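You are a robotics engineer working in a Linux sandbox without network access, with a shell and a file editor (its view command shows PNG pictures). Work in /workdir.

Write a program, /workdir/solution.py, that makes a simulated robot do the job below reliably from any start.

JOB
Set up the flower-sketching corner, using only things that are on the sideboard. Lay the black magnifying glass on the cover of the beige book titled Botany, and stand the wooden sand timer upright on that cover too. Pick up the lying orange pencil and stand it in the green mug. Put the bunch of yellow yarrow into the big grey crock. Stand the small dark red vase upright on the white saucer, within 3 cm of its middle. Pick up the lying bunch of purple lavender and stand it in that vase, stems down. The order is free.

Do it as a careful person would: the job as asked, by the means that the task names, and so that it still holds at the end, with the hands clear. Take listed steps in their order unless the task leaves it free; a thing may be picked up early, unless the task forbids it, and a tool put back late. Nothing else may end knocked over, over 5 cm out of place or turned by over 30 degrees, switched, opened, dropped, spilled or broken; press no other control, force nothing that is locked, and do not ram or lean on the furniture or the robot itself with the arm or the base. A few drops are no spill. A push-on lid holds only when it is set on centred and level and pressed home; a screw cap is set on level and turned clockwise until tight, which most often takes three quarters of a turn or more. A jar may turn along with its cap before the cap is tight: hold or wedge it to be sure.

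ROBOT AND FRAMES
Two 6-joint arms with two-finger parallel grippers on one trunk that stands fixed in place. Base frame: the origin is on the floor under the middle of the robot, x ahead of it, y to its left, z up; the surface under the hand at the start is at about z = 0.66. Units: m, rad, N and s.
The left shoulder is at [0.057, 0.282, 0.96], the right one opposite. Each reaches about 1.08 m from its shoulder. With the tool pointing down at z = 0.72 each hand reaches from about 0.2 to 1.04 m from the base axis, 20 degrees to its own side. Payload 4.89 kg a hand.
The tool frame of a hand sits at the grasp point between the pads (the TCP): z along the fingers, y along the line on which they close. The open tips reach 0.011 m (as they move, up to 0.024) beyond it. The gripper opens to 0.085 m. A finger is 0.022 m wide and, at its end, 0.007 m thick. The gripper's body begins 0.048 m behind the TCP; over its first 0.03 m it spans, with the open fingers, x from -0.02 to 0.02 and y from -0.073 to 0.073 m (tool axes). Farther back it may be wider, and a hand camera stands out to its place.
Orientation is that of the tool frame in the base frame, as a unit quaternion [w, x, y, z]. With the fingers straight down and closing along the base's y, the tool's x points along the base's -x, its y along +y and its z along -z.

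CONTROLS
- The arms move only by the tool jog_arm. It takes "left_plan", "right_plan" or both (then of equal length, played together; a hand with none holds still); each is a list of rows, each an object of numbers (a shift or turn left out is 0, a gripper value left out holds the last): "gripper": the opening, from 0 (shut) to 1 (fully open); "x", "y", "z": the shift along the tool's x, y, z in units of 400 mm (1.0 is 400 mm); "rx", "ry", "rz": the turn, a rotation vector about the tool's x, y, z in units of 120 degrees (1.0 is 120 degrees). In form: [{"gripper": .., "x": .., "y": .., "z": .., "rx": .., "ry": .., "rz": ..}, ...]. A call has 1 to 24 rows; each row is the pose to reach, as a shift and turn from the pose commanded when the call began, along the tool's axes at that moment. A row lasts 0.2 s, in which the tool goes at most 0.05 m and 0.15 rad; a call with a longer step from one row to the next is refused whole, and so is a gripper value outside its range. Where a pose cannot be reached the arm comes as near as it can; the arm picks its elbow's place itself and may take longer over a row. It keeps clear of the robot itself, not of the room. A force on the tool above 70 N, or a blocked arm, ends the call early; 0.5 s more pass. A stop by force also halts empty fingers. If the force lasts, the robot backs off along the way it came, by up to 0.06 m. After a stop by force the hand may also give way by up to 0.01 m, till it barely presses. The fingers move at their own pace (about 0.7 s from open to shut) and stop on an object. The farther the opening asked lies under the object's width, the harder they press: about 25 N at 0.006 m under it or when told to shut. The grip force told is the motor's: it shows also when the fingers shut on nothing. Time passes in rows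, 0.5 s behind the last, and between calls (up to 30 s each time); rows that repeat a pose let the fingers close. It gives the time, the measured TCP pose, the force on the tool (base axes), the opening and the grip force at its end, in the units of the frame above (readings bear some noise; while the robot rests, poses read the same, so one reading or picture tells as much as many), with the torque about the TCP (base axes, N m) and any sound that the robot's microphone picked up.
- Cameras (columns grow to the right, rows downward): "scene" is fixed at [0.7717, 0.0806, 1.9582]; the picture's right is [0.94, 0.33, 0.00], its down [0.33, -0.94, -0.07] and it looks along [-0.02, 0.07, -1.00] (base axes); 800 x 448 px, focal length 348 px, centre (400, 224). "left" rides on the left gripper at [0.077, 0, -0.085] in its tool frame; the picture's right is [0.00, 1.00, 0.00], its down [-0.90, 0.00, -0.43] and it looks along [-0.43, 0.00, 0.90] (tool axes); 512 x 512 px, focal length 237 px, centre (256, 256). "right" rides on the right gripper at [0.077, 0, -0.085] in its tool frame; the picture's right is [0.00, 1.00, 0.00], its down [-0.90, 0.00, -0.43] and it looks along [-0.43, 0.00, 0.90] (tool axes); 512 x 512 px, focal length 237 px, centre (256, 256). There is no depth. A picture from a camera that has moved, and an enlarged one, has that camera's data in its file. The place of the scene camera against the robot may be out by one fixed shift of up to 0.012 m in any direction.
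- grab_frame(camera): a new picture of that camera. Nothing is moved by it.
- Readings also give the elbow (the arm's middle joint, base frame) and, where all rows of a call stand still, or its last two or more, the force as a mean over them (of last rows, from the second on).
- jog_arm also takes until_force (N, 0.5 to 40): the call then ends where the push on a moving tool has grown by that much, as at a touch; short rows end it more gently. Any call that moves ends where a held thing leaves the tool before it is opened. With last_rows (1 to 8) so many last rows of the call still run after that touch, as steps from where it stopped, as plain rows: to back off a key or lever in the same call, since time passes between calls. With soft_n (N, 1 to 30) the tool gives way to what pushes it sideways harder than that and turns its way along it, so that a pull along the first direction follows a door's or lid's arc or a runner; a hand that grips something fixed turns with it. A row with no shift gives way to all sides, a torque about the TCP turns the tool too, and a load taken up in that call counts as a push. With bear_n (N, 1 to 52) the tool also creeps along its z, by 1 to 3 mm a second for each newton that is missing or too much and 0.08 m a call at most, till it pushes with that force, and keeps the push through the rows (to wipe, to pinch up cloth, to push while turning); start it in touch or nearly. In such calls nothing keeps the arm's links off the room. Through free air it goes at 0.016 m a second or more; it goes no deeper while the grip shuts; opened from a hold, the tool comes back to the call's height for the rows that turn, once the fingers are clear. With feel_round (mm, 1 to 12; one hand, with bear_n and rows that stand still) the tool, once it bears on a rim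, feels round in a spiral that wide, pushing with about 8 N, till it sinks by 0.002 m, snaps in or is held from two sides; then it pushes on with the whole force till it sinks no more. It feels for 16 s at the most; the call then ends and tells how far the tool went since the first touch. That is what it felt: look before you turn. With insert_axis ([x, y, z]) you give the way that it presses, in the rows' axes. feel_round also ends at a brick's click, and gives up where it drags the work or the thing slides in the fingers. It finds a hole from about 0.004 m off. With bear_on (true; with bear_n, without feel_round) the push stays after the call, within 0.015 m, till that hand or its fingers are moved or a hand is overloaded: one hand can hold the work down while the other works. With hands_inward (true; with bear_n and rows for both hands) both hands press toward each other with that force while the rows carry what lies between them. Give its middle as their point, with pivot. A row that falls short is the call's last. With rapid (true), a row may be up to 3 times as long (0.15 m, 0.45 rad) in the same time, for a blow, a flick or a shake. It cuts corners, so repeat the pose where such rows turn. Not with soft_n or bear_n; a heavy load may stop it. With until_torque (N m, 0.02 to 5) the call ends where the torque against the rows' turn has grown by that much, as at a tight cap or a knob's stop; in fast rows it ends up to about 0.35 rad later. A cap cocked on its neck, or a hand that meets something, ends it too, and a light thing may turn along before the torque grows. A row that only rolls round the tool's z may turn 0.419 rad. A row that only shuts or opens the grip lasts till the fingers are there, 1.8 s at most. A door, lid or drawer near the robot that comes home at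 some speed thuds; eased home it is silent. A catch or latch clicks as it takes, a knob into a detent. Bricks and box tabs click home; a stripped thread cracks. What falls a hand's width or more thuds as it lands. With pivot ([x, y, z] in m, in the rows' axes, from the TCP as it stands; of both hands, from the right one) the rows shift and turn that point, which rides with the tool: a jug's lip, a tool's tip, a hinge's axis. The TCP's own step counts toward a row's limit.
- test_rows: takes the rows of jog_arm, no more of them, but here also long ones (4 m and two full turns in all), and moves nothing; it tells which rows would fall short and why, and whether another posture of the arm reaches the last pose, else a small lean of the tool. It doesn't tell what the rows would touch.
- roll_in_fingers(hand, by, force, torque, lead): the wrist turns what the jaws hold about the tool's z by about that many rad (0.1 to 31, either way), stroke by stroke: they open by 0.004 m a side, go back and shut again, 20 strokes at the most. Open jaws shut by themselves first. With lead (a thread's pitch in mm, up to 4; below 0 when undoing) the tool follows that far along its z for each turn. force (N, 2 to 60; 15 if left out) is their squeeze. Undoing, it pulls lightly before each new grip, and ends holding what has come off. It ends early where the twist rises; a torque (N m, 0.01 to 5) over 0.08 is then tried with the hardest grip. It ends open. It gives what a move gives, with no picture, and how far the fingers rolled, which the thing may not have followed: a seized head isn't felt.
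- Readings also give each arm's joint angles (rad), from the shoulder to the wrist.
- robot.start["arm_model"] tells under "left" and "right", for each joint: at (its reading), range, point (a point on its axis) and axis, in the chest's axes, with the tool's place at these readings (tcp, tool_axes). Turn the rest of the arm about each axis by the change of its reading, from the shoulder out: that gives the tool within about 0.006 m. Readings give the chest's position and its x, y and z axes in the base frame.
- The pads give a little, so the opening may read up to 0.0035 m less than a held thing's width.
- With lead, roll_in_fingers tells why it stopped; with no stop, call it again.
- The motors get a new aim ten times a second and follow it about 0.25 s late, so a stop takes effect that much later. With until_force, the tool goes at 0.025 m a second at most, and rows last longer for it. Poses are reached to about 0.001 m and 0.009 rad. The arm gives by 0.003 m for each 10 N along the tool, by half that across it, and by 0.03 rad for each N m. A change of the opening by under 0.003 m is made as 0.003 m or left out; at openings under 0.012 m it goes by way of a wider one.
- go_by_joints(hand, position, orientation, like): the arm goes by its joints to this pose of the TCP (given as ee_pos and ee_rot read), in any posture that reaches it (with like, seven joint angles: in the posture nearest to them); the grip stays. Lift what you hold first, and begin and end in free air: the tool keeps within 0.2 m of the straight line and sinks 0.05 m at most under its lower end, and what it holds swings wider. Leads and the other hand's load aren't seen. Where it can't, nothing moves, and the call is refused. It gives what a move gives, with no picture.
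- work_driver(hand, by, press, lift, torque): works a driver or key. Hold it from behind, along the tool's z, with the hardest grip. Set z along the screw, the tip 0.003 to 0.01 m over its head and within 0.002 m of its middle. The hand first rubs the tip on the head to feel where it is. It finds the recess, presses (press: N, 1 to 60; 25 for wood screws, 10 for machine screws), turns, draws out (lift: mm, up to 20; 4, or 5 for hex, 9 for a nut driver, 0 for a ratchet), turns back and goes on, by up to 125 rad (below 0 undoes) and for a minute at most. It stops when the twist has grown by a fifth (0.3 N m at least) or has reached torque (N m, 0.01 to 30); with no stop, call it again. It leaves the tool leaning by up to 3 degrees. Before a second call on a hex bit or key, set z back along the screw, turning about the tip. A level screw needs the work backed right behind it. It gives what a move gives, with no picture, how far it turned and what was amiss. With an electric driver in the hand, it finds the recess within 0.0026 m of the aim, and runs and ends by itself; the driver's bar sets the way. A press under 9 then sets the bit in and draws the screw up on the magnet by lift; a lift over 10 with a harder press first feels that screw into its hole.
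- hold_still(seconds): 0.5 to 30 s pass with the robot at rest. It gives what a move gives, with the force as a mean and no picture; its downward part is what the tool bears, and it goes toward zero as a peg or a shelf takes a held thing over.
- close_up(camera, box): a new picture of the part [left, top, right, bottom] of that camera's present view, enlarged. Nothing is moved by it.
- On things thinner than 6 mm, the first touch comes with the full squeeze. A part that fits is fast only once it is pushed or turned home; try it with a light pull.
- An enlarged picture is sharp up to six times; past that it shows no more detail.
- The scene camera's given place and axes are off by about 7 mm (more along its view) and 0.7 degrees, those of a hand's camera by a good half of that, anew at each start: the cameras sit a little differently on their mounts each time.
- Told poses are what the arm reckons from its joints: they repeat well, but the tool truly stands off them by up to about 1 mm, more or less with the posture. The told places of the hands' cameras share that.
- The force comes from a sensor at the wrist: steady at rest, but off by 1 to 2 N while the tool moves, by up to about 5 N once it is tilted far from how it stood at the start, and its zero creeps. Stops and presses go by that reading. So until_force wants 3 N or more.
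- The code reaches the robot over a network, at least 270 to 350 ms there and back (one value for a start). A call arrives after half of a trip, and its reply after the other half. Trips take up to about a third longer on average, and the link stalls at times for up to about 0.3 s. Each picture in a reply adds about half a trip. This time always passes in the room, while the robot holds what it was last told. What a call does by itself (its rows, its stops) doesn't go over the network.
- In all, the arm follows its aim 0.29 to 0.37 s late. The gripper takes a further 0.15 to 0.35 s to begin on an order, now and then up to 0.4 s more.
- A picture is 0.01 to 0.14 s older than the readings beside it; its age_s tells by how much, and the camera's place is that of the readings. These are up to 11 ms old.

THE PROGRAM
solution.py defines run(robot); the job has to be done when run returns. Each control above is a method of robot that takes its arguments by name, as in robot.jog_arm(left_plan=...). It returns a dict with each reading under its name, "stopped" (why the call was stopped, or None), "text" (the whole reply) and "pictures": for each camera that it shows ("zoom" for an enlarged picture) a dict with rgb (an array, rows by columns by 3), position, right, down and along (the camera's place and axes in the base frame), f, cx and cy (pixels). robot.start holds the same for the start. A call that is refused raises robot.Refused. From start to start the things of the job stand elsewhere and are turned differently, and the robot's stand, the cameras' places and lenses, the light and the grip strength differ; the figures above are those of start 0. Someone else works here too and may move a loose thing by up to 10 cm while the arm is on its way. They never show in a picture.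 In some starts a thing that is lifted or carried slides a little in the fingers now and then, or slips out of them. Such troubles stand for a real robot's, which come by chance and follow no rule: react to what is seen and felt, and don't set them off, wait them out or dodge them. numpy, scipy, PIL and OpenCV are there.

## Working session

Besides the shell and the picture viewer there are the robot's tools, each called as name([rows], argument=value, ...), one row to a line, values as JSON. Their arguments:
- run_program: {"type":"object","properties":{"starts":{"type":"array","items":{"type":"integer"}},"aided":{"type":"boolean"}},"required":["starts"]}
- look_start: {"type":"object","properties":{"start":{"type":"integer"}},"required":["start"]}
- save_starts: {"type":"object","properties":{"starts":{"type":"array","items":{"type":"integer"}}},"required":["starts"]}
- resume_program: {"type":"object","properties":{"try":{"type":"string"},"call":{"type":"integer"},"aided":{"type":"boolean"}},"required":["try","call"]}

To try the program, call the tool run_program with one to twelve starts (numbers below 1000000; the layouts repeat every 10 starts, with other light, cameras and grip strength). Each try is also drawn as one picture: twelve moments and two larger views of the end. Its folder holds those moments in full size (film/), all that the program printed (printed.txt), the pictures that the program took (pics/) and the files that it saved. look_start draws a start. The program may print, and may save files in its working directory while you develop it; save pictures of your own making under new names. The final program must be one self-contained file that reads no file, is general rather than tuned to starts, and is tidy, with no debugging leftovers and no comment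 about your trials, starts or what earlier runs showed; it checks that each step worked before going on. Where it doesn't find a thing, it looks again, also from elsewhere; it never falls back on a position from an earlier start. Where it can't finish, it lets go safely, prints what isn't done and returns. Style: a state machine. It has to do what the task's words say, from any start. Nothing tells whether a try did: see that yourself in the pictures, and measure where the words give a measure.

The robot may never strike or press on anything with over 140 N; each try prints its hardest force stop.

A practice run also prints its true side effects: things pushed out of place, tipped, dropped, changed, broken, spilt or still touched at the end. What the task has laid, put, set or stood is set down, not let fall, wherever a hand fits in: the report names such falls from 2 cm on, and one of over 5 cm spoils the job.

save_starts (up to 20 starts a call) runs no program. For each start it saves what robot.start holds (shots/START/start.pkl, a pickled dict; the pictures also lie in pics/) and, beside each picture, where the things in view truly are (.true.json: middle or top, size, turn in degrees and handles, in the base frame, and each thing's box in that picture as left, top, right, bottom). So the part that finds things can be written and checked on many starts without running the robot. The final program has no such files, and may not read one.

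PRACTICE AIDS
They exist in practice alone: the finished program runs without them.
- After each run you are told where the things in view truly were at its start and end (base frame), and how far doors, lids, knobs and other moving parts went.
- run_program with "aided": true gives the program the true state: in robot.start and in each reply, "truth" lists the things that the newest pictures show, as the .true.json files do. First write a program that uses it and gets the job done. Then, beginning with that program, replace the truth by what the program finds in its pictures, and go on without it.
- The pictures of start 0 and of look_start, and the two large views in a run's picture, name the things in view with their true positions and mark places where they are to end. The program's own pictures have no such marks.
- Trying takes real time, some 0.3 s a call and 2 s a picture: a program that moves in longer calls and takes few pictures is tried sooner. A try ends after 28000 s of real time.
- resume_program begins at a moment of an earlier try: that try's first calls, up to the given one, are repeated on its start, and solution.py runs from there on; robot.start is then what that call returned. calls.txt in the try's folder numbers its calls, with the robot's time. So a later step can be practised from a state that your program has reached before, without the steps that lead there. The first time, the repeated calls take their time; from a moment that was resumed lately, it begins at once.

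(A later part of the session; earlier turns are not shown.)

```bash
cd /workdir; cat src/40_find.py
```

```text
# ---------------------------------------------------------------- finding things
# A feature turns a picture from above, with the size of its pixels, into values from 0 to 1.

def green(rgb, _):
    r, g, b = channels(rgb)
    return ramp(g / (r + 2), 0.74, 0.95) * ramp((g - b) / (g + 10), 0.08, 0.2)


def stem_green(rgb, _):
    r, g, b = channels(rgb)
    return ramp(g / (r + 2), 0.88, 1.0) * ramp((g - b) / (g + 10), 0.12, 0.25) * ramp(g, 190, 140)


def deep_green(rgb, _):
    r, g, b = channels(rgb)
    return ramp((g - np.maximum(r, b)) / (g + 10), 0.05, 0.2)


def purple(rgb, _):
    r, g, b = channels(rgb)
    return ramp((b - g) / (b + 10), 0.06, 0.25) * ramp((r - g) / (b + 10), 0.0, 0.08)


def yellow(rgb, _):
    r, g, _ = channels(rgb)
    return ramp(yellowness(rgb), 0.52, 0.66) * ramp(saturation(rgb), 0.55, 0.72) * ramp(g / (r + 2), 1.0, 0.92)


def beige(rgb, _):
    r, g, b = channels(rgb)
    return ramp(yellowness(rgb), 0.5, 0.62) * ramp(saturation(rgb), 0.62, 0.5) * ramp(r - b, 18, 40) * ramp(g / (r + 2), 1.08, 1.02)


def light_wood(rgb, _):
    tone = yellowness(rgb)
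    return ramp(tone, 0.4, 0.5) * ramp(tone, 0.78, 0.66) * ramp(saturation(rgb), 0.36, 0.48)


def orange(rgb, _):
    return ramp(yellowness(rgb), 0.37, 0.47) * ramp(yellowness(rgb), 0.85, 0.75) * ramp(saturation(rgb), 0.5, 0.65)


def twine(rgb, _):
    tone = yellowness(rgb)
    return ramp(tone, 0.5, 0.62) * ramp(tone, 1.0, 0.88) * ramp(saturation(rgb), 0.25, 0.36)


def colourless(rgb, _):
    return ramp(saturation(rgb), 0.34, 0.2) * ramp(rgb[..., 1], 20, 45)


def white(rgb, step):
    return colourless(rgb, step) * ramp(rgb[..., 1], 90, 150)


def dark_red(rgb, _):
    r, g, _ = channels(rgb)
    return ramp(yellowness(rgb), 0.24, 0.14) * ramp(r / (g + 3), 1.3, 1.8)


def narrow(image, size, step, operation):
    """What is left of the image when light (opening) or dark (closing) parts narrower than size are taken out."""
    return cv2.morphologyEx(image, operation, np.ones((2 * int(size / step / 2) + 1,) * 2, np.uint8))


def dark_line(rgb, step):
    return ramp(rgb[..., 0] / (narrow(rgb[..., 0], 0.014, step, cv2.MORPH_CLOSE) + 4), 0.85, 0.45)


def dark_spot(rgb, step):
    return ramp(rgb[..., 0] / (narrow(rgb[..., 0], 0.045, step, cv2.MORPH_CLOSE) + 4), 0.8, 0.3)


def light_line(rgb, step):
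    lighter = rgb[..., 1] / (narrow(rgb[..., 1], 0.014, step, cv2.MORPH_OPEN) + 4)
    return ramp(lighter, 1.08, 1.35) * ramp(rgb[..., 0] / (rgb[..., 1] + 2), 1.0, 1.12)


def grey_line(rgb, step):
    return ramp(rgb[..., 1] / (narrow(rgb[..., 1], 0.035, step, cv2.MORPH_OPEN) + 4), 1.05, 1.5) * colourless(rgb, step)


def redder(rgb, step):
    """Light wood on a paler ground."""
    r, g, b = channels(blur(rgb, 1))
    tone = (g + b) / (2 * r + 2)
    return ramp(narrow(tone, 0.05, step, cv2.MORPH_CLOSE) - tone, 0.03, 0.1) * ramp(yellowness(rgb), 0.34, 0.42) * ramp(r, 60, 100)


def orientation(image):
    """The gradient with its angle doubled, as a complex number; summed over the channels."""
    x, y = (cv2.Sobel(image, cv2.CV_32F, *order, scale=1 / 8) for order in ((1, 0), (0, 1)))
    return np.atleast_3d((x * x - y * y) + 2j * x * y).sum(axis=2).astype(np.complex64)


def outline(rgb, _):
    edges = orientation(np.log(blur(rgb, 0.8) + 12))
    return edges / (np.abs(edges) + 0.004)


# A shape gives the signed distance of points (x, y) from its border.

def disc(radius):
    return lambda x, y: np.hypot(x, y) - radius


def ring(radius, half):
    return lambda x, y: np.abs(np.hypot(x, y) - radius) - half


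def bar(start, end, half, end_half=None):
    """Runs along x; it may widen toward its end."""
    def distance(x, y):
        width = np.interp(x, [start, end], [half, end_half or half])
        return np.maximum(np.abs(x - (start + end) / 2) - (end - start) / 2, np.abs(y) - width)
    return distance


def joined(*shapes):
    return lambda x, y: np.min([shape(x, y) for shape in shapes], axis=0)


@dataclass(frozen=True)
class Cue:
    """A feature that fills a shape at some height over the thing's frame, and is absent in a margin around it."""
    feature: callable
    height: float
    shape: callable
    margin: float = 0.0
    weight: float = 1.0

    def kernel(self, x, y, step):
        distance = self.shape(x, y).astype(np.float32)
        if self.feature is outline:
            band = np.exp(-(distance / (1.2 * step)) ** 2)
            return np.conj(orientation(distance / step)) * band / band.sum()
        inside = ramp(distance, step / 2, -step / 2)
        around = ramp(distance, self.margin + step / 2, self.margin - step / 2) - inside
        return inside / inside.sum() - around / max(around.sum(), 1)


@dataclass(frozen=True)
class Looks:
    """How a thing looks: cues within `reach` of the point `middle` on its x axis, repeating after `period` degrees.

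    A fit of `least` is enough to tell it from anything else.
    """
    cues: list
    least: float
    reach: float
    middle: float = 0.0
    period: float = 0.0
    step: float = 0.002


COVER = bar(-BOOK_SIZE[0] / 2, BOOK_SIZE[0] / 2, BOOK_SIZE[1] / 2)
TIE = bar(0.012, 0.024, 0.0055)
LOOKS = {
    "crock": Looks([Cue(outline, 0.236, disc(CROCK_MOUTH)), Cue(outline, 0.226, disc(0.092)),
                    Cue(grey_line, 0.236, ring(0.082, 0.007), 0.006), Cue(colourless, 0.03, disc(0.08), weight=0.5)],
                   0.36, 0.1, step=0.003),
    "book": Looks([Cue(beige, 0.0, COVER, 0.02), Cue(outline, 0.0, COVER)], 0.45, 0.165, period=180, step=0.003),
    "saucer": Looks([Cue(white, SAUCER_HEIGHT, disc(SAUCER_RADIUS), 0.01), Cue(outline, SAUCER_HEIGHT, disc(SAUCER_RADIUS))],
                    0.42, 0.075, step=0.003),
    "mug": Looks([Cue(outline, MUG_HEIGHT, disc(MUG_RIM - 0.001)), Cue(colourless, MUG_HEIGHT, disc(0.035), 0.008),
                  Cue(deep_green, 0.02, disc(0.036), weight=0.7), Cue(deep_green, 0.065, bar(0.043, 0.072, 0.007), 0.01, 0.7)],
                 0.39, 0.09, period=360, step=0.003),
    "vase": Looks([Cue(dark_red, 0.035, disc(0.032), 0.008), Cue(dark_spot, VASE_HEIGHT, disc(0.016), 0.004),
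                   Cue(outline, VASE_HEIGHT, disc(VASE_LIP - 0.001))], 0.38, 0.045),
    "timer": Looks([Cue(light_wood, TIMER_HEIGHT, disc(TIMER_RADIUS), 0.005), Cue(outline, TIMER_HEIGHT, disc(TIMER_RADIUS)),
                    Cue(light_wood, 0.005, disc(TIMER_RADIUS), 0.005, 0.4)], 0.42, 0.027),
    "magnifier": Looks([Cue(dark_line, 0.005, ring(LENS_RADIUS - 0.0015, 0.002), 0.005),
                        Cue(dark_line, 0.005, bar(LENS_RADIUS, LENS_TO_END, 0.004), 0.005)], 0.42, 0.062, 0.029, 360),
    "pencil": Looks([Cue(light_line, 0.005, bar(0.003, 0.175, 0.0038), 0.005)], 0.5, 0.098, 0.089, 180),
    "lavender": Looks([Cue(purple, 0.016, bar(0.156, 0.202, 0.022), 0.008), Cue(light_line, 0.012, TIE, 0.006, 0.4),
                       Cue(green, 0.008, joined(bar(0.002, 0.07, 0.004), bar(0.07, 0.1, 0.006, 0.012),
                                                bar(0.1, 0.152, 0.006, 0.015)), 0.007)], 0.45, 0.115, 0.103, 360, 0.003),
    "yarrow": Looks([Cue(yellow, 0.02, bar(0.178, 0.208, 0.05), 0.01, 0.7), Cue(light_line, 0.012, TIE, 0.006, 0.4),
                     Cue(green, 0.01, bar(0.0, 0.06, 0.005), 0.007, 0.7),
                     Cue(green, 0.014, bar(0.06, 0.172, 0.008, 0.038), 0.012, 0.7)], 0.35, 0.135, 0.105, 360, 0.003),
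}
TIMER_ON_COVER = Looks([Cue(redder, TIMER_HEIGHT - 0.003, disc(0.018), 0.008), Cue(outline, TIMER_HEIGHT, disc(TIMER_RADIUS)),
                        Cue(redder, 0.005, disc(TIMER_RADIUS), 0.008, 0.8), Cue(outline, 0.006, disc(TIMER_RADIUS), weight=0.6)],
                       0.39, 0.03)
LOWER_END = {
    "lavender": Looks([Cue(stem_green, 0.0, bar(0.002, 0.07, 0.004), 0.005), Cue(twine, 0.0, TIE, 0.004, 0.6),
                       Cue(outline, 0.0, bar(0.002, 0.07, 0.0042), weight=0.6)], 0.27, 0.045, 0.036, 360, 0.0015),
    "pencil": Looks([Cue(orange, 0.0, bar(0.015, 0.09, 0.0038), 0.004), Cue(outline, 0.0, bar(0.015, 0.09, 0.0038))],
                    0.3, 0.045, 0.052, 360, 0.0015),
}
HEADS_FROM_ABOVE = Looks([Cue(yellow, 0.0, bar(-0.017, 0.017, 0.053), 0.015)], 0.3, 0.072, period=180, step=0.003)
LOWER_POINTS = np.array([(0.0, 0.0, 0.0), (0.07, 0.0, 0.0)])


def looks_of(name, z):
    return TIMER_ON_COVER if name == "timer" and z > SURFACE_HEIGHT + BOOK_TOP / 2 else LOOKS[name]


@dataclass
class Sighting:
    """Where a thing was seen, how well its visible part fits, and how much of it was visible."""
    pose: Pose
    fit: float
    visible: float


def evidence(feature, views, grid, z):
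    """The feature as a mean over the views, the sharper ones counting more, and where any view gives it."""
    total, weights = np.zeros(grid.shape, np.float32), np.zeros(grid.shape, np.float32)
    for view in views:
        rgb, grain = view.flat(grid, z)
        weight = 1 / np.maximum(grain, 0.0015) ** 2
        if weight.any():
            total, weights = total + feature(rgb, grid.step) * weight, weights + weight
    return total / np.maximum(weights, 1), weights > 0


def correlate(values, kernel):
    if np.iscomplexobj(kernel):
        return correlate(values.real, kernel.real) - correlate(values.imag, kernel.imag)
    return cv2.filter2D(np.ascontiguousarray(values), -1, kernel.astype(np.float32), borderType=cv2.BORDER_CONSTANT)


def best_match(looks, views, grid, z, yaws, prior):
    """The best sighting on the grid at one of the yaws; prior(points, yaw) adds to the score of its middle's place."""
    maps = [evidence(cue.feature, views, grid, z + cue.height) for cue in looks.cues]
    shares = np.array([cue.weight for cue in looks.cues]) / sum(cue.weight for cue in looks.cues)
    offsets = Grid(np.zeros(3), (looks.reach,) * 2, grid.step, grid.across).points(0.0)
    points, best = grid.points(z), None
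    for yaw in yaws:
        x, y = offsets @ heading(yaw) + looks.middle, offsets @ heading(yaw + np.pi / 2)
        kernels = [share * cue.kernel(x, y, grid.step) for share, cue in zip(shares, looks.cues)]
        score = sum(correlate(values, kernel) for (values, _), kernel in zip(maps, kernels)) + prior(points, yaw)
        spot = np.unravel_index(np.argmax(score), score.shape)
        if best is None or score[spot] > best[0]:
            best = score[spot], spot, yaw, kernels
    score, spot, yaw, kernels = best
    visible = sum(share * correlate(seen.astype(np.float32), np.abs(kernel) / np.abs(kernel).sum())[spot]
                  for share, (_, seen), kernel in zip(shares, maps, kernels))
    return Sighting(Pose(points[spot] - looks.middle * heading(yaw), turn(yaw * UP)), score / max(visible, 0.3), visible)


def only(allowed):
    return np.where(allowed, 0.0, -9.0)


def distances(points, middle):
    return np.hypot(points[..., 0] - middle[0], points[..., 1] - middle[1])


def within(middle, radius, favoured=0.0):
    """A prior that allows a disc, and prefers a smaller one."""
    return lambda points, _: only(distances(points, middle) < radius) + 0.06 * (distances(points, middle) < favoured)


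def search(looks, views, area, z, prior, yaw=0.0, swing=np.pi):
    """Finds the best match in an area (a grid of any step), within swing of that yaw: first roughly, then finely."""
    spacing, swing = 2.2 * looks.step / looks.reach, min(swing, np.radians(looks.period) / 2)
    grid = replace(area, half=np.add(area.half, looks.reach), step=looks.step)
    found = best_match(looks, views, grid, z, yaw + np.arange(-swing, swing + 1e-6, spacing), prior)
    middle, yaw = found.pose.apply(looks.middle * X_AXIS), azimuth(found.pose.R[:, 0])
    grid = Grid(middle, (looks.reach + 3 * looks.step,) * 2, looks.step / 3)
    yaws = yaw + spacing * np.linspace(-1, 1, 11) if swing else [yaw]
    return best_match(looks, views, grid, z, yaws, within(middle, 3 * looks.step))


def displacement(name, a, b):
    """How far apart two poses put a thing, at the place where they differ most."""
    if name in BODY:
        return float(np.linalg.norm(a.apply(BODY[name][:, :3]) - b.apply(BODY[name][:, :3]), axis=1).max())
    return gap(a.p, b.p)


def find_anywhere(name, views, board, z):
    """Searches the whole top for a thing whose frame lies at height z. Returns its pose, or None."""
    longer = replace(board, ends=(board.ends[0] - 0.1, board.ends[1] + 0.1))
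    found = search(looks_of(name, z), views, board_grid(longer, 1), z, lambda points, _: only(longer.inset(points) > -0.01))
    return found.pose if found.fit > looks_of(name, z).least and found.visible > 0.75 else None


def find_near(name, views, expected, radius=0.13):
    """Searches round an expected pose; less proof is needed that the thing is still right there."""
    looks = looks_of(name, expected.p[2])
    middle = expected.apply(looks.middle * X_AXIS)
    found = search(looks, views, Grid(middle, (radius,) * 2, 1), expected.p[2], within(middle, radius, 0.012),
                   azimuth(expected.R[:, 0]))
    if displacement(name, found.pose, expected) < 0.012:
        still_there = found.fit > 0.7 * looks.least and found.visible > 0.4
        return (expected if name == "crock" else found.pose) if still_there else None
    return found.pose if found.fit > looks.least and found.visible > 0.75 else None


def match_in_place(name, view, expected, swing):
    looks = looks_of(name, expected.p[2])
    middle = expected.apply(looks.middle * X_AXIS)
    return search(looks, [view], Grid(middle, (0.012, 0.012), 1), expected.p[2], within(middle, 0.012), azimuth(expected.R[:, 0]), swing)


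def hanging_from_origin(distance):
    """A prior for a place on a thing that may have turned about the origin, and slid a little from that distance."""
    def prior(points, yaw):
        slid = np.abs(points @ heading(yaw) + distance)
        return only((np.abs(points @ heading(yaw + np.pi / 2)) < 0.015) & (slid < 0.035)) - 4 * slid
    return prior


def sight_lower_end(name, view, expected, tool):
    """The lines of sight (eye, rays) to the two LOWER_POINTS of a held thing, or None if the view does not show them."""
    looks, axis = LOWER_END[name], expected.R[:, 0]
    end = expected.apply(AXIS_HEIGHT[name] * UP)
    held_at = end + axis * ((tool.p - end) @ axis)
    frame = Pose(held_at, axes(axis, view.pose.p - held_at) @ axes(X_AXIS, UP))
    middle = frame.inverse().apply(end + looks.middle * axis)
    found = search(looks, [replace(view, pose=frame.inverse() @ view.pose)], Grid(middle, (0.05, 0.09), 1), 0.0,
                   hanging_from_origin(-middle[0]), 0.0, 1.0)
    if found.fit > looks.least and found.visible > 0.5:
        return view.pose.p, unit((frame @ found.pose).apply(LOWER_POINTS) - view.pose.p)
    return None


def hanging_pose(name, sights, expected, tool):
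    """A held thing's pose that agrees best with the lines of sight and with how the pads let it move."""
    points = expected.apply(LOWER_POINTS + AXIS_HEIGHT[name] * UP)
    laws = [[(way / spread, point) for way, spread in zip(tool.R.T, (0.02, 0.005, 0.03))] for point in points]
    for eye, rays in sights:
        aside = unit(np.cross(*rays))
        for law, ray in zip(laws, rays):
            law += [(aside / 0.0006, eye), (np.cross(aside, ray) / (0.005 if name == "lavender" else 0.03), eye)]
    end, upper = (np.linalg.lstsq([way for way, _ in law], [way @ point for way, point in law], rcond=None)[0] for law in laws)
    R = turn_between(expected.R[:, 0], unit(upper - end)) @ expected.R
    return Pose(end - AXIS_HEIGHT[name] * R[:, 2], R)


def pose_by_heads(view, expected, tool):
    """The pose of the held yarrow, which may have turned between the pads, by a view of its heads from above; or None."""
    heads = expected.apply(HEADS)
    found = search(HEADS_FROM_ABOVE, [view], Grid(heads, (0.08, 0.08), 1), heads[2], within(heads, 0.08),
                   azimuth(expected.R[:, 2]), 0.0)
    if found.fit < HEADS_FROM_ABOVE.least or found.visible < 0.5:
        return None
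    R = turn_between(unit(heads - tool.p), unit(found.pose.p - tool.p))
    return Pose(tool.p + R @ (expected.p - tool.p), R @ expected.R)


def colour_area(feature, view, middle, radius, facing=UP):
    """The area that shows the feature on a disc, in square centimetres."""
    frame = Pose(middle, axes(facing, unit([0.3, 0.8, 0.5])))
    grid = Grid(np.zeros(3), (radius,) * 2, 0.001)
    values, _ = evidence(feature, [replace(view, pose=frame.inverse() @ view.pose)], grid, 0.0)
    return float(values[distances(grid.points(0.0), grid.middle) < radius].sum()) / 100


def shows_in_holder(name, view, holder):
    """Whether the view shows the yarrow, the lavender or the pencil in its holder."""
    if name == "lavender":
        heads = holder.p + 0.185 * UP
        return colour_area(purple, view, heads, 0.055, view.pose.p - heads) > 2.0
    feature, height, radius = {"yarrow": (yellow, CROCK_HEIGHT, CROCK_MOUTH), "pencil": (orange, MUG_HEIGHT, MUG_RIM - 0.008)}[name]
    mouth = holder.p + height * UP
    return unit(view.pose.p - mouth)[2] > 0.5 and colour_area(feature, view, mouth, radius) > 0.8


def find_clutter(views, scene):
    """Tubes that cover what else lies on the top: places that no view shows as wood."""
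    def wooden(rgb, _):
        r, g, _ = channels(rgb)
        return ramp(yellowness(rgb), 0.1, 0.16) * ramp(yellowness(rgb), 0.56, 0.48) * ramp(r / (g + 2), 1.06, 1.15)

    board = scene.board
    grid = board_grid(board, 0.003)
    wood, seen = evidence(wooden, views, grid, board.z + 0.012)
    share = cv2.blur(((wood < 0.25) & seen).astype(np.float32), (9, 9))[4::9, 4::9]
    spots = grid.points(board.z)[4::9, 4::9][share > 0.2]
    known = np.array([tube for name, pose in scene.things.items() for tube in tubes_of(name, pose)]).reshape(-1, 5)
    return [(x, y, -1, 0.022, board.z + 0.04) for x, y, _ in spots[board.inset(spots) > 0.025]
            if (np.hypot(known[:, 0] - x, known[:, 1] - y) - known[:, 3] > 0.03).all()]
```

```bash
cd /workdir; cat src/60_grasp.py; cat dev/mk.sh dev/log.py dev/mkres.py
```

```text
# ---------------------------------------------------------------- grasps and set-downs

@dataclass(frozen=True)
class Grip:
    """How the fingers take a thing: their opening beforehand, its width between the pads, and the tips' height.

    A bunch is squeezed only with `force`. To let go, the fingers open by `slack` and the hand draws back by `retreat`.
    """
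    opening: float
    width: float
    tip_height: float = None
    force: float = None
    slack: float = 0.018
    retreat: float = 0.07

    @property
    def gentle(self):
        return self.force is not None

    @property
    def parting(self):
        return min(self.width + self.slack, FULL_OPENING)


GRIP = {"magnifier": Grip(0.035, 0.007, 0.0008), "timer": Grip(0.06, 0.0335), "vase": Grip(0.062, 0.0355),
        "pencil": Grip(0.026, 0.008, -0.0004), "lavender": Grip(0.062, 0.0467, -0.0004, 8.0, retreat=0.1),
        "yarrow": Grip(0.034, 0.0131, 0.0008, 7.5, slack=FULL_OPENING)}
# Where along a lying thing the pads go, and the cost of each lean of the tool toward its upper end (degrees).
LYING_GRASP = {"magnifier": (0.05, {0: 0.0, 10: 0.7, -10: 0.7, 20: 1.4, -20: 1.4, 35: 3.0, -35: 3.0}),
               "pencil": (0.125, {0: 0.0, 10: 0.7, 20: 1.4, -10: 2.0}),
               "lavender": (0.175, {10: 0.0, 20: 0.3, 0: 0.2, 30: 2.0, -10: 3.0}),
               "yarrow": (0.069, {40: 0.0, 30: 0.3, 20: 1.0, 10: 2.0, 0: 3.0})}
SIDE_LEANS = {0: 0.0, 3: 1.0, -3: 1.2, 5: 2.5, -5: 2.5, 9: 4.0, -9: 4.0}
HOVER, LIFT = 0.11, 0.07
PENCIL_REVERSED = Pose(LENGTH["pencil"] * X_AXIS, turn(np.pi * UP))
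YAWS = np.radians(np.arange(0, 360, 15))


def tip_depth(R, opening):
    """How far the lowest edge of the finger tips lies below the TCP."""
    return -R[2, 2] * finger_reach(opening) + 0.011 * abs(R[2, 0]) + (opening / 2 + 0.006) * abs(R[2, 1])


def lying_grasp(name, at, lean, side_lean, camera_side):
    """The tool leans toward the thing's upper end; the pads' edge on that side crosses the thing at `at`."""
    grip = GRIP[name]
    R = turn(side_lean * X_AXIS) @ axes(-np.cos(lean) * UP - np.sin(lean) * X_AXIS, camera_side * X_AXIS)
    contact = np.array([at - 0.011 / np.cos(lean), 0, 0.01 if grip.gentle else 0.004])
    return Pose(contact + R[:, 2] / R[2, 2] * (grip.tip_height + tip_depth(R, grip.width) - contact[2]), R)


def grasps(name):
    """Tool poses in the thing's frame, each with a cost."""
    if name in ("timer", "vase"):
        height = {"timer": TIMER_HEIGHT - 0.006, "vase": VASE_HEIGHT - 0.004}[name]
        return [(1.5 * abs(lean), Pose(height * UP, turn(yaw * UP) @ turn(lean * Y_AXIS) @ axes(-UP, X_AXIS)))
                for lean in np.radians([0, 20, -20, 40, -40]) for yaw in YAWS]
    at, leans = LYING_GRASP[name]
    return [(leans[lean] + SIDE_LEANS[aside] + (GRIP[name].gentle and side > 0), lying_grasp(name, at, *np.radians([lean, aside]), side))
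            for lean, aside, side in product(leans, SIDE_LEANS, (1, -1)) if name != "yarrow" or side * lean < 15]


def stood(name, foot, yaw, lean):
    """The pose of a lying thing that is stood with its lower end at foot, leaning away from the hand."""
    R = turn(yaw * UP) @ turn((lean - np.pi / 2) * Y_AXIS)
    return Pose(foot - AXIS_HEIGHT[name] * R[:, 2], R)


def places(name, arm, scene):
    """Poses in which the thing is let go in its place, each with a cost."""
    holder = scene.things[HOLDER[name]]
    if HOLDER[name] == "book":
        middle = np.array([(LENS_TO_END - LENS_RADIUS) / 2 if name == "magnifier" else 0, 0, 0])
        spots = [(20 * (abs(x) + abs(y) - 0.035), holder.apply([x, y, 0])) for x in (0, -0.02, 0.02) for y in (-0.035, 0.035, -0.055, 0.055)]
        poses = [(cost, Pose(spot, turn(yaw * UP)) @ Pose(-middle, np.eye(3))) for cost, spot in spots for yaw in YAWS]
        return [(cost + 25 * abs(pose.R @ middle @ holder.R[:, 1]), pose) for cost, pose in poses
                if scene.on_cover(pose.apply(BODY[name][:, :3]), BODY[name][:, 3].max() + 0.012)]
    if name == "vase":
        return [(0.0, Pose(holder.p + SAUCER_FLOOR * UP, turn(yaw * UP))) for yaw in YAWS]
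    if name == "pencil":
        return [(abs(lean - 0.3), stood(name, holder.p + MUG_FLOOR * UP - 0.04 * lean * heading(yaw), yaw, lean))
                for lean in (0.3, 0.15, 0.0) for yaw in YAWS]
    if name == "lavender":
        return [(1 + SIDE[arm] * np.sin(yaw), stood(name, holder.p + VASE_FLOOR * UP, yaw, 0.0)) for yaw in YAWS]
    # The hand does not fit into the crock. The yarrow goes in as deep as can be, with its heads short of the middle,
    # since it slides off the finger tips as they open.
    return [(100 * (0.05 - depth) + 10 * (lean - 0.1),
             stood(name, holder.p + (CROCK_HEIGHT - depth) * UP - (HEADS[0] * np.sin(lean) + 0.02) * heading(yaw), yaw, lean))
            for yaw in YAWS for lean in (0.1, 0.2) for depth in (0.05, 0.04)]


def resting_places(name, board):
    """Poses anywhere on the top in which to put a thing back, each with a cost."""
    spots = [board.point(u, v) for u in np.arange(board.ends[0] + 0.2, board.ends[1] - 0.2, 0.07) for v in (-0.17, -0.25, -0.33)]
    turns = [(3 * abs(rise), turn(yaw * UP) @ turn(-rise * Y_AXIS)) for yaw in YAWS[::2]
             for rise in ((0.0, 0.3, -0.3, 0.7) if name in LENGTH else (0.0,))]
    body, poses = BODY[name], []
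    for cost, R in turns:
        centres = body[:, :3] @ R.T
        offset = at_height(-centres.mean(axis=0), -(centres[:, 2] - body[:, 3]).min())
        poses += [(cost, Pose(spot + offset, R)) for spot in spots]
    return poses


def load_of(name, grasp):
    """Balls in the tool frame that cover the held thing."""
    return np.column_stack([grasp.inverse().apply(BODY[name][:, :3]), BODY[name][:, 3]])


def entries(name, arm, scene, pose, grasp):
    """Tool poses clear of the holder from which a straight move leads to the set-down, the best first."""
    rim = {"yarrow": CROCK_HEIGHT, "lavender": VASE_HEIGHT, "pencil": MUG_HEIGHT}.get(name, 0.02)
    foot = (pose @ grasp.inverse()).p
    rise = scene.things[HOLDER[name]].p[2] + rim + 0.03 - foot[2]
    toward_arm = np.cross(UP, unit(at_height(shoulder(arm) - foot, 0)))
    leans = [turn(angle * toward_arm) for angle in ((0.0, 0.2, 0.4) if name == "yarrow" else (0.0,))]
    return [Pose(foot + rise * UP + lean @ (pose.p - foot), lean @ pose.R) for lean in leans]


def strain(q, room):
    """A cost for postures that are tight, stretched or near a joint's limit."""
    limits = np.minimum(q - JOINT_LOW, JOINT_HIGH - q).min(axis=-1)
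    return (2 * ramp(room, 0.03, 0.0) + ramp(limits, 0.35, 0.0) + ramp(np.abs(q[..., 4]), 0.6, 0.2)
            + ramp(q[..., 2], 0.9, 0.25))


@dataclass
class SetDown:
    """The tool's pose at which it lets go, and the pose and posture from which it gets there on a straight way."""
    cost: float
    pose: Pose
    above: Pose
    q_above: np.ndarray


@dataclass
class Transfer:
    """A way to take one thing to its place; the grasp is given in the thing's frame."""
    name: str
    arm: str
    cost: float
    thing: Pose
    grasp: Pose
    q_hover: np.ndarray
    set_down: SetDown


class Planner:
    """Chooses among grasps and set-downs, with the idle arm taken to stand in the given postures."""

    def __init__(self, scene, idle):
        self.scene, self.idle = scene, idle

    def space(self, arm, opening, without=(), load=None):
        return Space(self.scene.board, self.scene.tubes(without), arm, self.idle[other(arm)], opening, load)

    def beneath(self, name):
        """The thing itself and what it rests on: the pads may touch these."""
        height = self.scene.things[name].p[2] - self.scene.board.z
        return [name, "book"] if abs(height - BOOK_TOP) < 0.005 else [name]

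    def transfers(self, name, present, count=3):
        """The best few transfers, cheapest first; present gives the posture of each arm that may be used."""
        thing, grip = self.scene.things[name], GRIP[name]
        frames = [thing, thing @ PENCIL_REVERSED] if name == "pencil" else [thing]
        options = [(cost, frame, grasp) for frame in frames for cost, grasp in grasps(name)]
        poses = [frame @ grasp for _, frame, grasp in options]
        ranked = []
        for arm in present:
            for flip in (1, -1):
                q = joints_for(arm, poses, flip)
                room = self.space(arm, grip.opening, self.beneath(name)).room(q, touching=True)
                cost = strain(q, room) + 0.12 * np.abs(q - present[arm]).sum(axis=1) + (flip * present[arm][4] < 0)
                ranked += [(options[k][0] + cost[k], arm, flip, k) for k in np.flatnonzero(room > 0.002)]
        found, tried = [], {}
        for cost, arm, flip, k in sorted(ranked):
            tried[arm, flip] = tried.get((arm, flip), 0) + 1
            if len(found) >= count and cost > sorted(t.cost for t in found)[count - 1] or tried[arm, flip] > 12:
                continue
            transfer = self._complete(name, arm, flip, cost, *options[k][1:])
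            found += [transfer] if transfer else []
        return sorted(found, key=lambda transfer: transfer.cost)[:count]

    def _complete(self, name, arm, flip, cost, thing, grasp):
        pose, grip, without = thing @ grasp, GRIP[name], self.beneath(name)
        q_in, room_in = self.space(arm, grip.opening, without).track(pose.line_to(pose.backed(HOVER), 0.02), flip, True)
        q_up, room_up = self.space(arm, grip.width, without).track(pose.line_to(pose.shifted(LIFT * UP), 0.02), flip, True)
        down = self.set_down(name, arm, grasp, q_up[-1]) if min(room_in, room_up) > 0.002 else None
        return down and Transfer(name, arm, cost + down.cost, thing, grasp, q_in[-1], down)

    def _spaces(self, name, arm, grasp, without):
        """The space of the hand as it opens, and as it carries the thing."""
        opened = self.space(arm, GRIP[name].parting, [name] + ["book"] * ("book" in without))
        return opened, self.space(arm, GRIP[name].width, [name, *without], load_of(name, grasp))

    @staticmethod
    def _holders(name):
        """What the carried thing comes to touch; the yarrow has to pass the crock's rim."""
        return [] if name == "yarrow" else [HOLDER[name], HOLDER.get(HOLDER[name])]

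    @staticmethod
    def _ranked(arm, options, spaces, start):
        """The best of the tool poses (cost, pose) at which the hand has room, in the wrist posture of start."""
        q = joints_for(arm, [pose for _, pose in options], np.sign(start[4]))
        rough = np.array([cost for cost, _ in options]) + 0.2 * np.abs(q - start).sum(axis=1)
        usable = np.flatnonzero(~np.isnan(rough))
        if not len(usable):
            return []
        chain = arm_chain(arm, q[usable])
        room = np.min([space.hand_room(chain["p"], chain["R"], True)[0] for space in spaces], axis=0)
        costs = rough[usable] + strain(q[usable], room)
        return [(costs[k], options[usable[k]][1]) for k in np.argsort(costs) if room[k] > 0.002][:25]

    @staticmethod
    def _checked(name, cost, pose, above, spaces, flip):
        """The set-down, if the way in and the way back are free."""
        if spaces[0].track(pose.line_to(pose.backed(GRIP[name].retreat), 0.02), flip, True)[1] < 0.002:
            return None
        q, room = spaces[1].track(pose.line_to(above, 0.02), flip, True)
        return SetDown(cost, pose, above, q[-1]) if room > 0.002 and q[-1, 2] > 0.45 else None

    def set_down(self, name, arm, grasp, start):
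        """The best set-down for a held thing, or None."""
        spaces = self._spaces(name, arm, grasp, self._holders(name))
        options = [(cost, place @ grasp) for cost, place in places(name, arm, self.scene)]
        for cost, pose in self._ranked(arm, options, spaces, start):
            for above in entries(name, arm, self.scene, pose, grasp):
                down = self._checked(name, cost, pose, above, spaces, np.sign(start[4]))
                if down:
                    return down
        return None

    def corrected(self, transfer, grasp, shift):
        """The transfer's set-down for a changed grasp and a shifted holder, or None."""
        down, change = transfer.set_down, transfer.grasp.inverse() @ grasp
        spaces = self._spaces(transfer.name, transfer.arm, grasp, self._holders(transfer.name))
        pose, above = (pose.shifted(shift) @ change for pose in (down.pose, down.above))
        return self._checked(transfer.name, down.cost, pose, above, spaces, np.sign(down.q_above[4]))

    def put_back(self, transfer, start):
        """A set-down on any free part of the top, or None."""
        spaces = self._spaces(transfer.name, transfer.arm, transfer.grasp, [])
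        options = [(cost, place @ transfer.grasp) for cost, place in resting_places(transfer.name, self.scene.board)]
        downs = (self._checked(transfer.name, cost, pose, pose.shifted(LIFT * UP), spaces, np.sign(start[4]))
                 for cost, pose in self._ranked(transfer.arm, options, spaces, start))
        return next(filter(None, downs), None)


def parking_posture(space, arm, eye):
    """A raised and folded posture that has room and hides little of the top from a camera at eye."""
    q = np.array([[swing, lean, bend, lean + bend, np.pi / 2, roll] for swing in (-0.6, -0.9, -1.2, -1.5)
                  for lean, bend in ((-0.55, 2.0), (-0.5, 1.6), (-0.4, 1.3)) for roll in (0.0, -1.0, 1.0)])
    top = board_grid(space.board, 0.04).points(space.board.z + 0.05).reshape(-1, 3)
    hidden = np.array([blocked(eye, top, *arm_balls(arm, row)).mean() for row in q])
    return q[np.argmin(hidden + 5 * ramp(space.room(q), 0.07, 0.0) + 0.01 * np.abs(q - [-0.9, -0.5, 1.6, 1.1, 1.6, 0]).sum(axis=1))]


SIGHT = unit([-0.15, 0.0, 1.0])         # the tool direction in which the fingers leave the camera a wide view


def viewpoints(target, distance, tilts):
    """Tool poses from which the hand's camera sees the target from that far, with the tool tilted by these angles."""
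    leans = [turn(tilt * heading(a)) for tilt in tilts for a in (YAWS[::2] if tilt else [0.0])]
    turns = [lean @ axes(-UP, heading(yaw)) for lean in leans for yaw in YAWS[::2]]
    return [Pose(target - R @ (distance * SIGHT + CAMERA_MOUNT.p), R) for R in turns]


#!/bin/bash
cd /workdir; cat src/*.py > dev/core.py; [ -n "$1" ] && cat dev/core.py "$@" > solution.py; true


# ---- development hooks
import pickle, time, builtins, traceback
np.set_printoptions(precision=4,suppress=True,linewidth=170)
_LOG=open('log.txt','w'); _DUMP=open('views.pkl','wb'); TRUTH={}; JOB=[None]; STATE=['']; _N=[0]; _SAID=[]
def log(*a):
    t=JOB[0].rig.reading.get('time_s',0) if JOB[0] else 0
    _LOG.write(f'{t:6.1f} '+' '.join(map(str,a))+'\n'); _LOG.flush()
def print(*a): log('SAY',*a); _SAID.append(' '.join(map(str,a))[:70])
def _truth(r):
    if 'truth' in r:
        t=r['truth']; t=t['things'] if isinstance(t,dict) else t
        for x in t: TRUTH[x['name']+('/top' if 'top' in x else '')]=x
class Spy:
    def __init__(s,r): s._r=r; s.start=r.start; s.Refused=r.Refused; _truth(r.start); s.n=0
    def __getattr__(s,n):
        f=getattr(s._r,n)
        def g(**k):
            s.n+=1; r=f(**k); _truth(r)
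            odd=[x[:x.find(';')][:110] for x in r['text'].split('\n') if x and not x.startswith(('left','right','chest','time_s'))]
            if odd and n not in('grab_frame','close_up'): log('   ODD',s.n,n,odd)
            return r
        return g
_view_of=Rig.view_of
def view_of(s,camera,picture):
    v=_view_of(s,camera,picture); j=JOB[0]; t=j.transfer if j else None; v.index=_N[0]; _N[0]+=1
    pickle.dump(dict(camera=camera,picture={k:(cv2.imencode('.png',np.asarray(x,np.uint8))[1] if k=='rgb' else x) for k,x in picture.items()},reading={k:x for k,x in s.reading.items() if k not in('pictures','truth','arm_model')},truth=dict(TRUTH),state=STATE[0],name=t and t.name,arm=t and t.arm,holding=j and list(j.held),grasp=t and (t.grasp.p,t.grasp.R),error=dict(s.camera_error),things=j and j.scene and {k:(x.p,x.R) for k,x in j.scene.things.items()}),_DUMP); _DUMP.flush()
    return v
Rig.view_of=view_of
_search=search
def search(looks,views,*a,**k):
    f=_search(looks,views,*a,**k); n=[k for d in(LOOKS,{"timer2":TIMER_ON_COVER,"heads":HEADS_FROM_ABOVE,"end":LOWER_END['lavender'],'pend':LOWER_END['pencil']}) for k,v in d.items() if v is looks]
    log('    see',n[0] if n else '?',f'#{_N[0]-1}x{len(views)} {f.fit:.2f}/{f.visible:.2f}',f.pose.p.round(3),round(np.degrees(azimuth(f.pose.R[:,0]))),inspect.stack()[1].function); return f
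import inspect
_hang=hanging_pose
def hanging_pose(name,sights,expected,tool):
    P=_hang(name,sights,expected,tool); log('    hang',len(sights),'shift in tool',((P.p-expected.p)@tool.R*1000).round(1),'turn',round(np.degrees(np.arccos(min(1,P.R[:,0]@expected.R[:,0]))),1),'eyes',[(round(np.degrees(azimuth(e-P.p))),round(np.linalg.norm(e-P.p),2)) for e,_ in sights]); return P
_pbh=pose_by_heads
def pose_by_heads(view,expected,tool):
    P=_pbh(view,expected,tool); y=TRUTH.get('yarrow bunch')
    log('    heads',P and ((P.apply(HEADS)-expected.apply(HEADS))@expected.R*1000).round(),'tilt',round(np.degrees(np.arccos(expected.R[2,2]))),P and round(np.degrees(np.arccos(P.R[2,2]))),y and y['tilt']); return P
_area=colour_area
def colour_area(f,v,*a):
    x=_area(f,v,*a); log('    area',f.__name__,v.camera,f'#{_N[0]-1}',round(x,1)); return x
_so=Rig.set_opening
def _set(s,arm,w):
    r=_so(s,arm,w)
    if STATE[0] not in('approach','survey'): log(f'    grip {arm[0]} {w*1000:.1f}: {s.opening(arm)*1000:.1f}/{s.squeeze(arm):.1f}')
    return r
Rig.set_opening=_set
def _spy(c,n,show):
    f=getattr(c,n)
    def g(s,*a,**k): r=f(s,*a,**k); log('   ',n,show(s,r,*a)); return r
    setattr(c,n,g)
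_spy(Skills,'lower',lambda s,r,arm,*a:(round(r,4),s.rig.force(arm),s.rig.opening(arm),s.rig.squeeze(arm)))
_spy(Skills,'holds',lambda s,r,arm:(r,s.rig.opening(arm),s.rig.squeeze(arm)))
_spy(Skills,'feel_for_top',lambda s,r,arm,p,g:round(r.p[2]-p.p[2],4))
_spy(Skills,'squeeze_gently',lambda s,r,arm,w:f'{s.rig.asked[arm]*1000:.1f}>{s.rig.opening(arm)*1000:.1f}/{s.rig.squeeze(arm):.1f}')
_spy(Skills,'aim_camera',lambda s,r,*a:r)
def _wrap(n):
    f=getattr(Job,n)
    def g(s):
        STATE[0]=n; t=s.transfer; t0=time.process_time(); log(n.upper(),t and t.name,'call',s.rig.robot.n)
        try: return f(s)
        finally:
            t=s.transfer
            x=[k for k,v in NAMES.items() if t and v==t.name]; x=TRUTH.get(x[0]) if x else None
            if n in('choose','hand_over') and t: log('  plan',t.name,t.arm,'flip',np.sign(t.q_hover[4]),'cost',round(t.cost,1),'lean',round(np.degrees(np.arccos(min(1,-t.grasp.R[2,2])))),'side',np.sign(t.grasp.R[0,0]),'down',t.set_down.pose.p,f'cpu {time.process_time()-t0:.1f}')
            elif x or time.process_time()-t0>3: log('  end',n,x and (x['centre'],x['yaw'],x['tilt']),f'cpu {time.process_time()-t0:.1f}')
            if n=='survey' and s.scene: log('board',s.scene.board,'clutter',len(s.scene.clutter)); pickle.dump([dict(vars(s.scene.board)),s.scene.clutter],open('scene.pkl','wb'))
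    setattr(Job,n,g)
for _s in State:
    if _s is not State.DONE: _wrap(_s.name.lower())
def run(robot):
    JOB[0]=Job(Spy(robot))
    try: JOB[0].run()
    except Exception: log(traceback.format_exc()); builtins.print('CRASH',traceback.format_exc()[-300:]); pass
    finally: builtins.print(' | '.join(_SAID)[:500])
_set2=Rig.set_opening
def _set3(s,arm,w):
    j=JOB[0]; y=STATE[0]=='set_down' and j.transfer.name=='yarrow' and w>0.08
    if y: s.look(other(arm))
    r=_set2(s,arm,w)
    if y: s.look(arm); s.look(other(arm)); log('    released #',_N[0]-1,s.force(arm),[v['centre']+[v['tilt']] for k,v in TRUTH.items() if 'yarrow' in k])
    return r
Rig.set_opening=_set3
# mkres.py RUN VIEWINDEX "placed names" [extra.py]: solution.py that takes up the job with the scene known at that view
import sys,subprocess
exec(open('/workdir/dev/dv.py').read())
run,i,placed=sys.argv[1],int(sys.argv[2]),sys.argv[3].split()
R=records(run); r=R[i]; b,cl=pickle.load(open(f'/workdir/runs/{run}/scene.pkl','rb'))
L=lambda x: np.asarray(x,float).tolist()
eye=L(R[0]['picture']['position'])
txt=f'''
def _survey(s):
    b=Board(np.array({L(b['origin'])}),np.array({L(b['inward'])}),{float(b['depth'])},tuple({L(b['ends'])}),{float(b['z'])})
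    s.scene=Scene(b,{{k:Pose(np.array(p),np.array(R)) for k,(p,R) in { {k:(L(p),L(R)) for k,(p,R) in r['things'].items()} }.items()}},[tuple(t) for t in {L(cl)}],set({placed}))
    s.rig.camera_error={{k:np.array(v) for k,v in { {k:L(v) for k,v in r['error'].items()} }.items()}}
    spots=[b.point(u,v) for u in np.arange(b.ends[0]-.15,b.ends[1],.12) for v in (-.1,-.25,-.38)]
    cl=[(*p[:2],-1,.1,b.z+.25) for p in spots if min(gap(p,shoulder(a)) for a in ARMS)>.36]
    for a in ARMS: s.parking[a]=parking_posture(Space(b,cl,a,np.array([-.9,-.5,1.6,1.1,1.57,0]),FULL_OPENING),a,np.array({eye}))
    return experiment(s) if 'experiment' in globals() else State.CHOOSE
Job.survey=_survey
'''
open('/tmp/res.py','w').write(txt)
subprocess.run(['bash','/workdir/dev/mk.sh','dev/truth.py','dev/log.py','/tmp/res.py']+sys.argv[4:])
```

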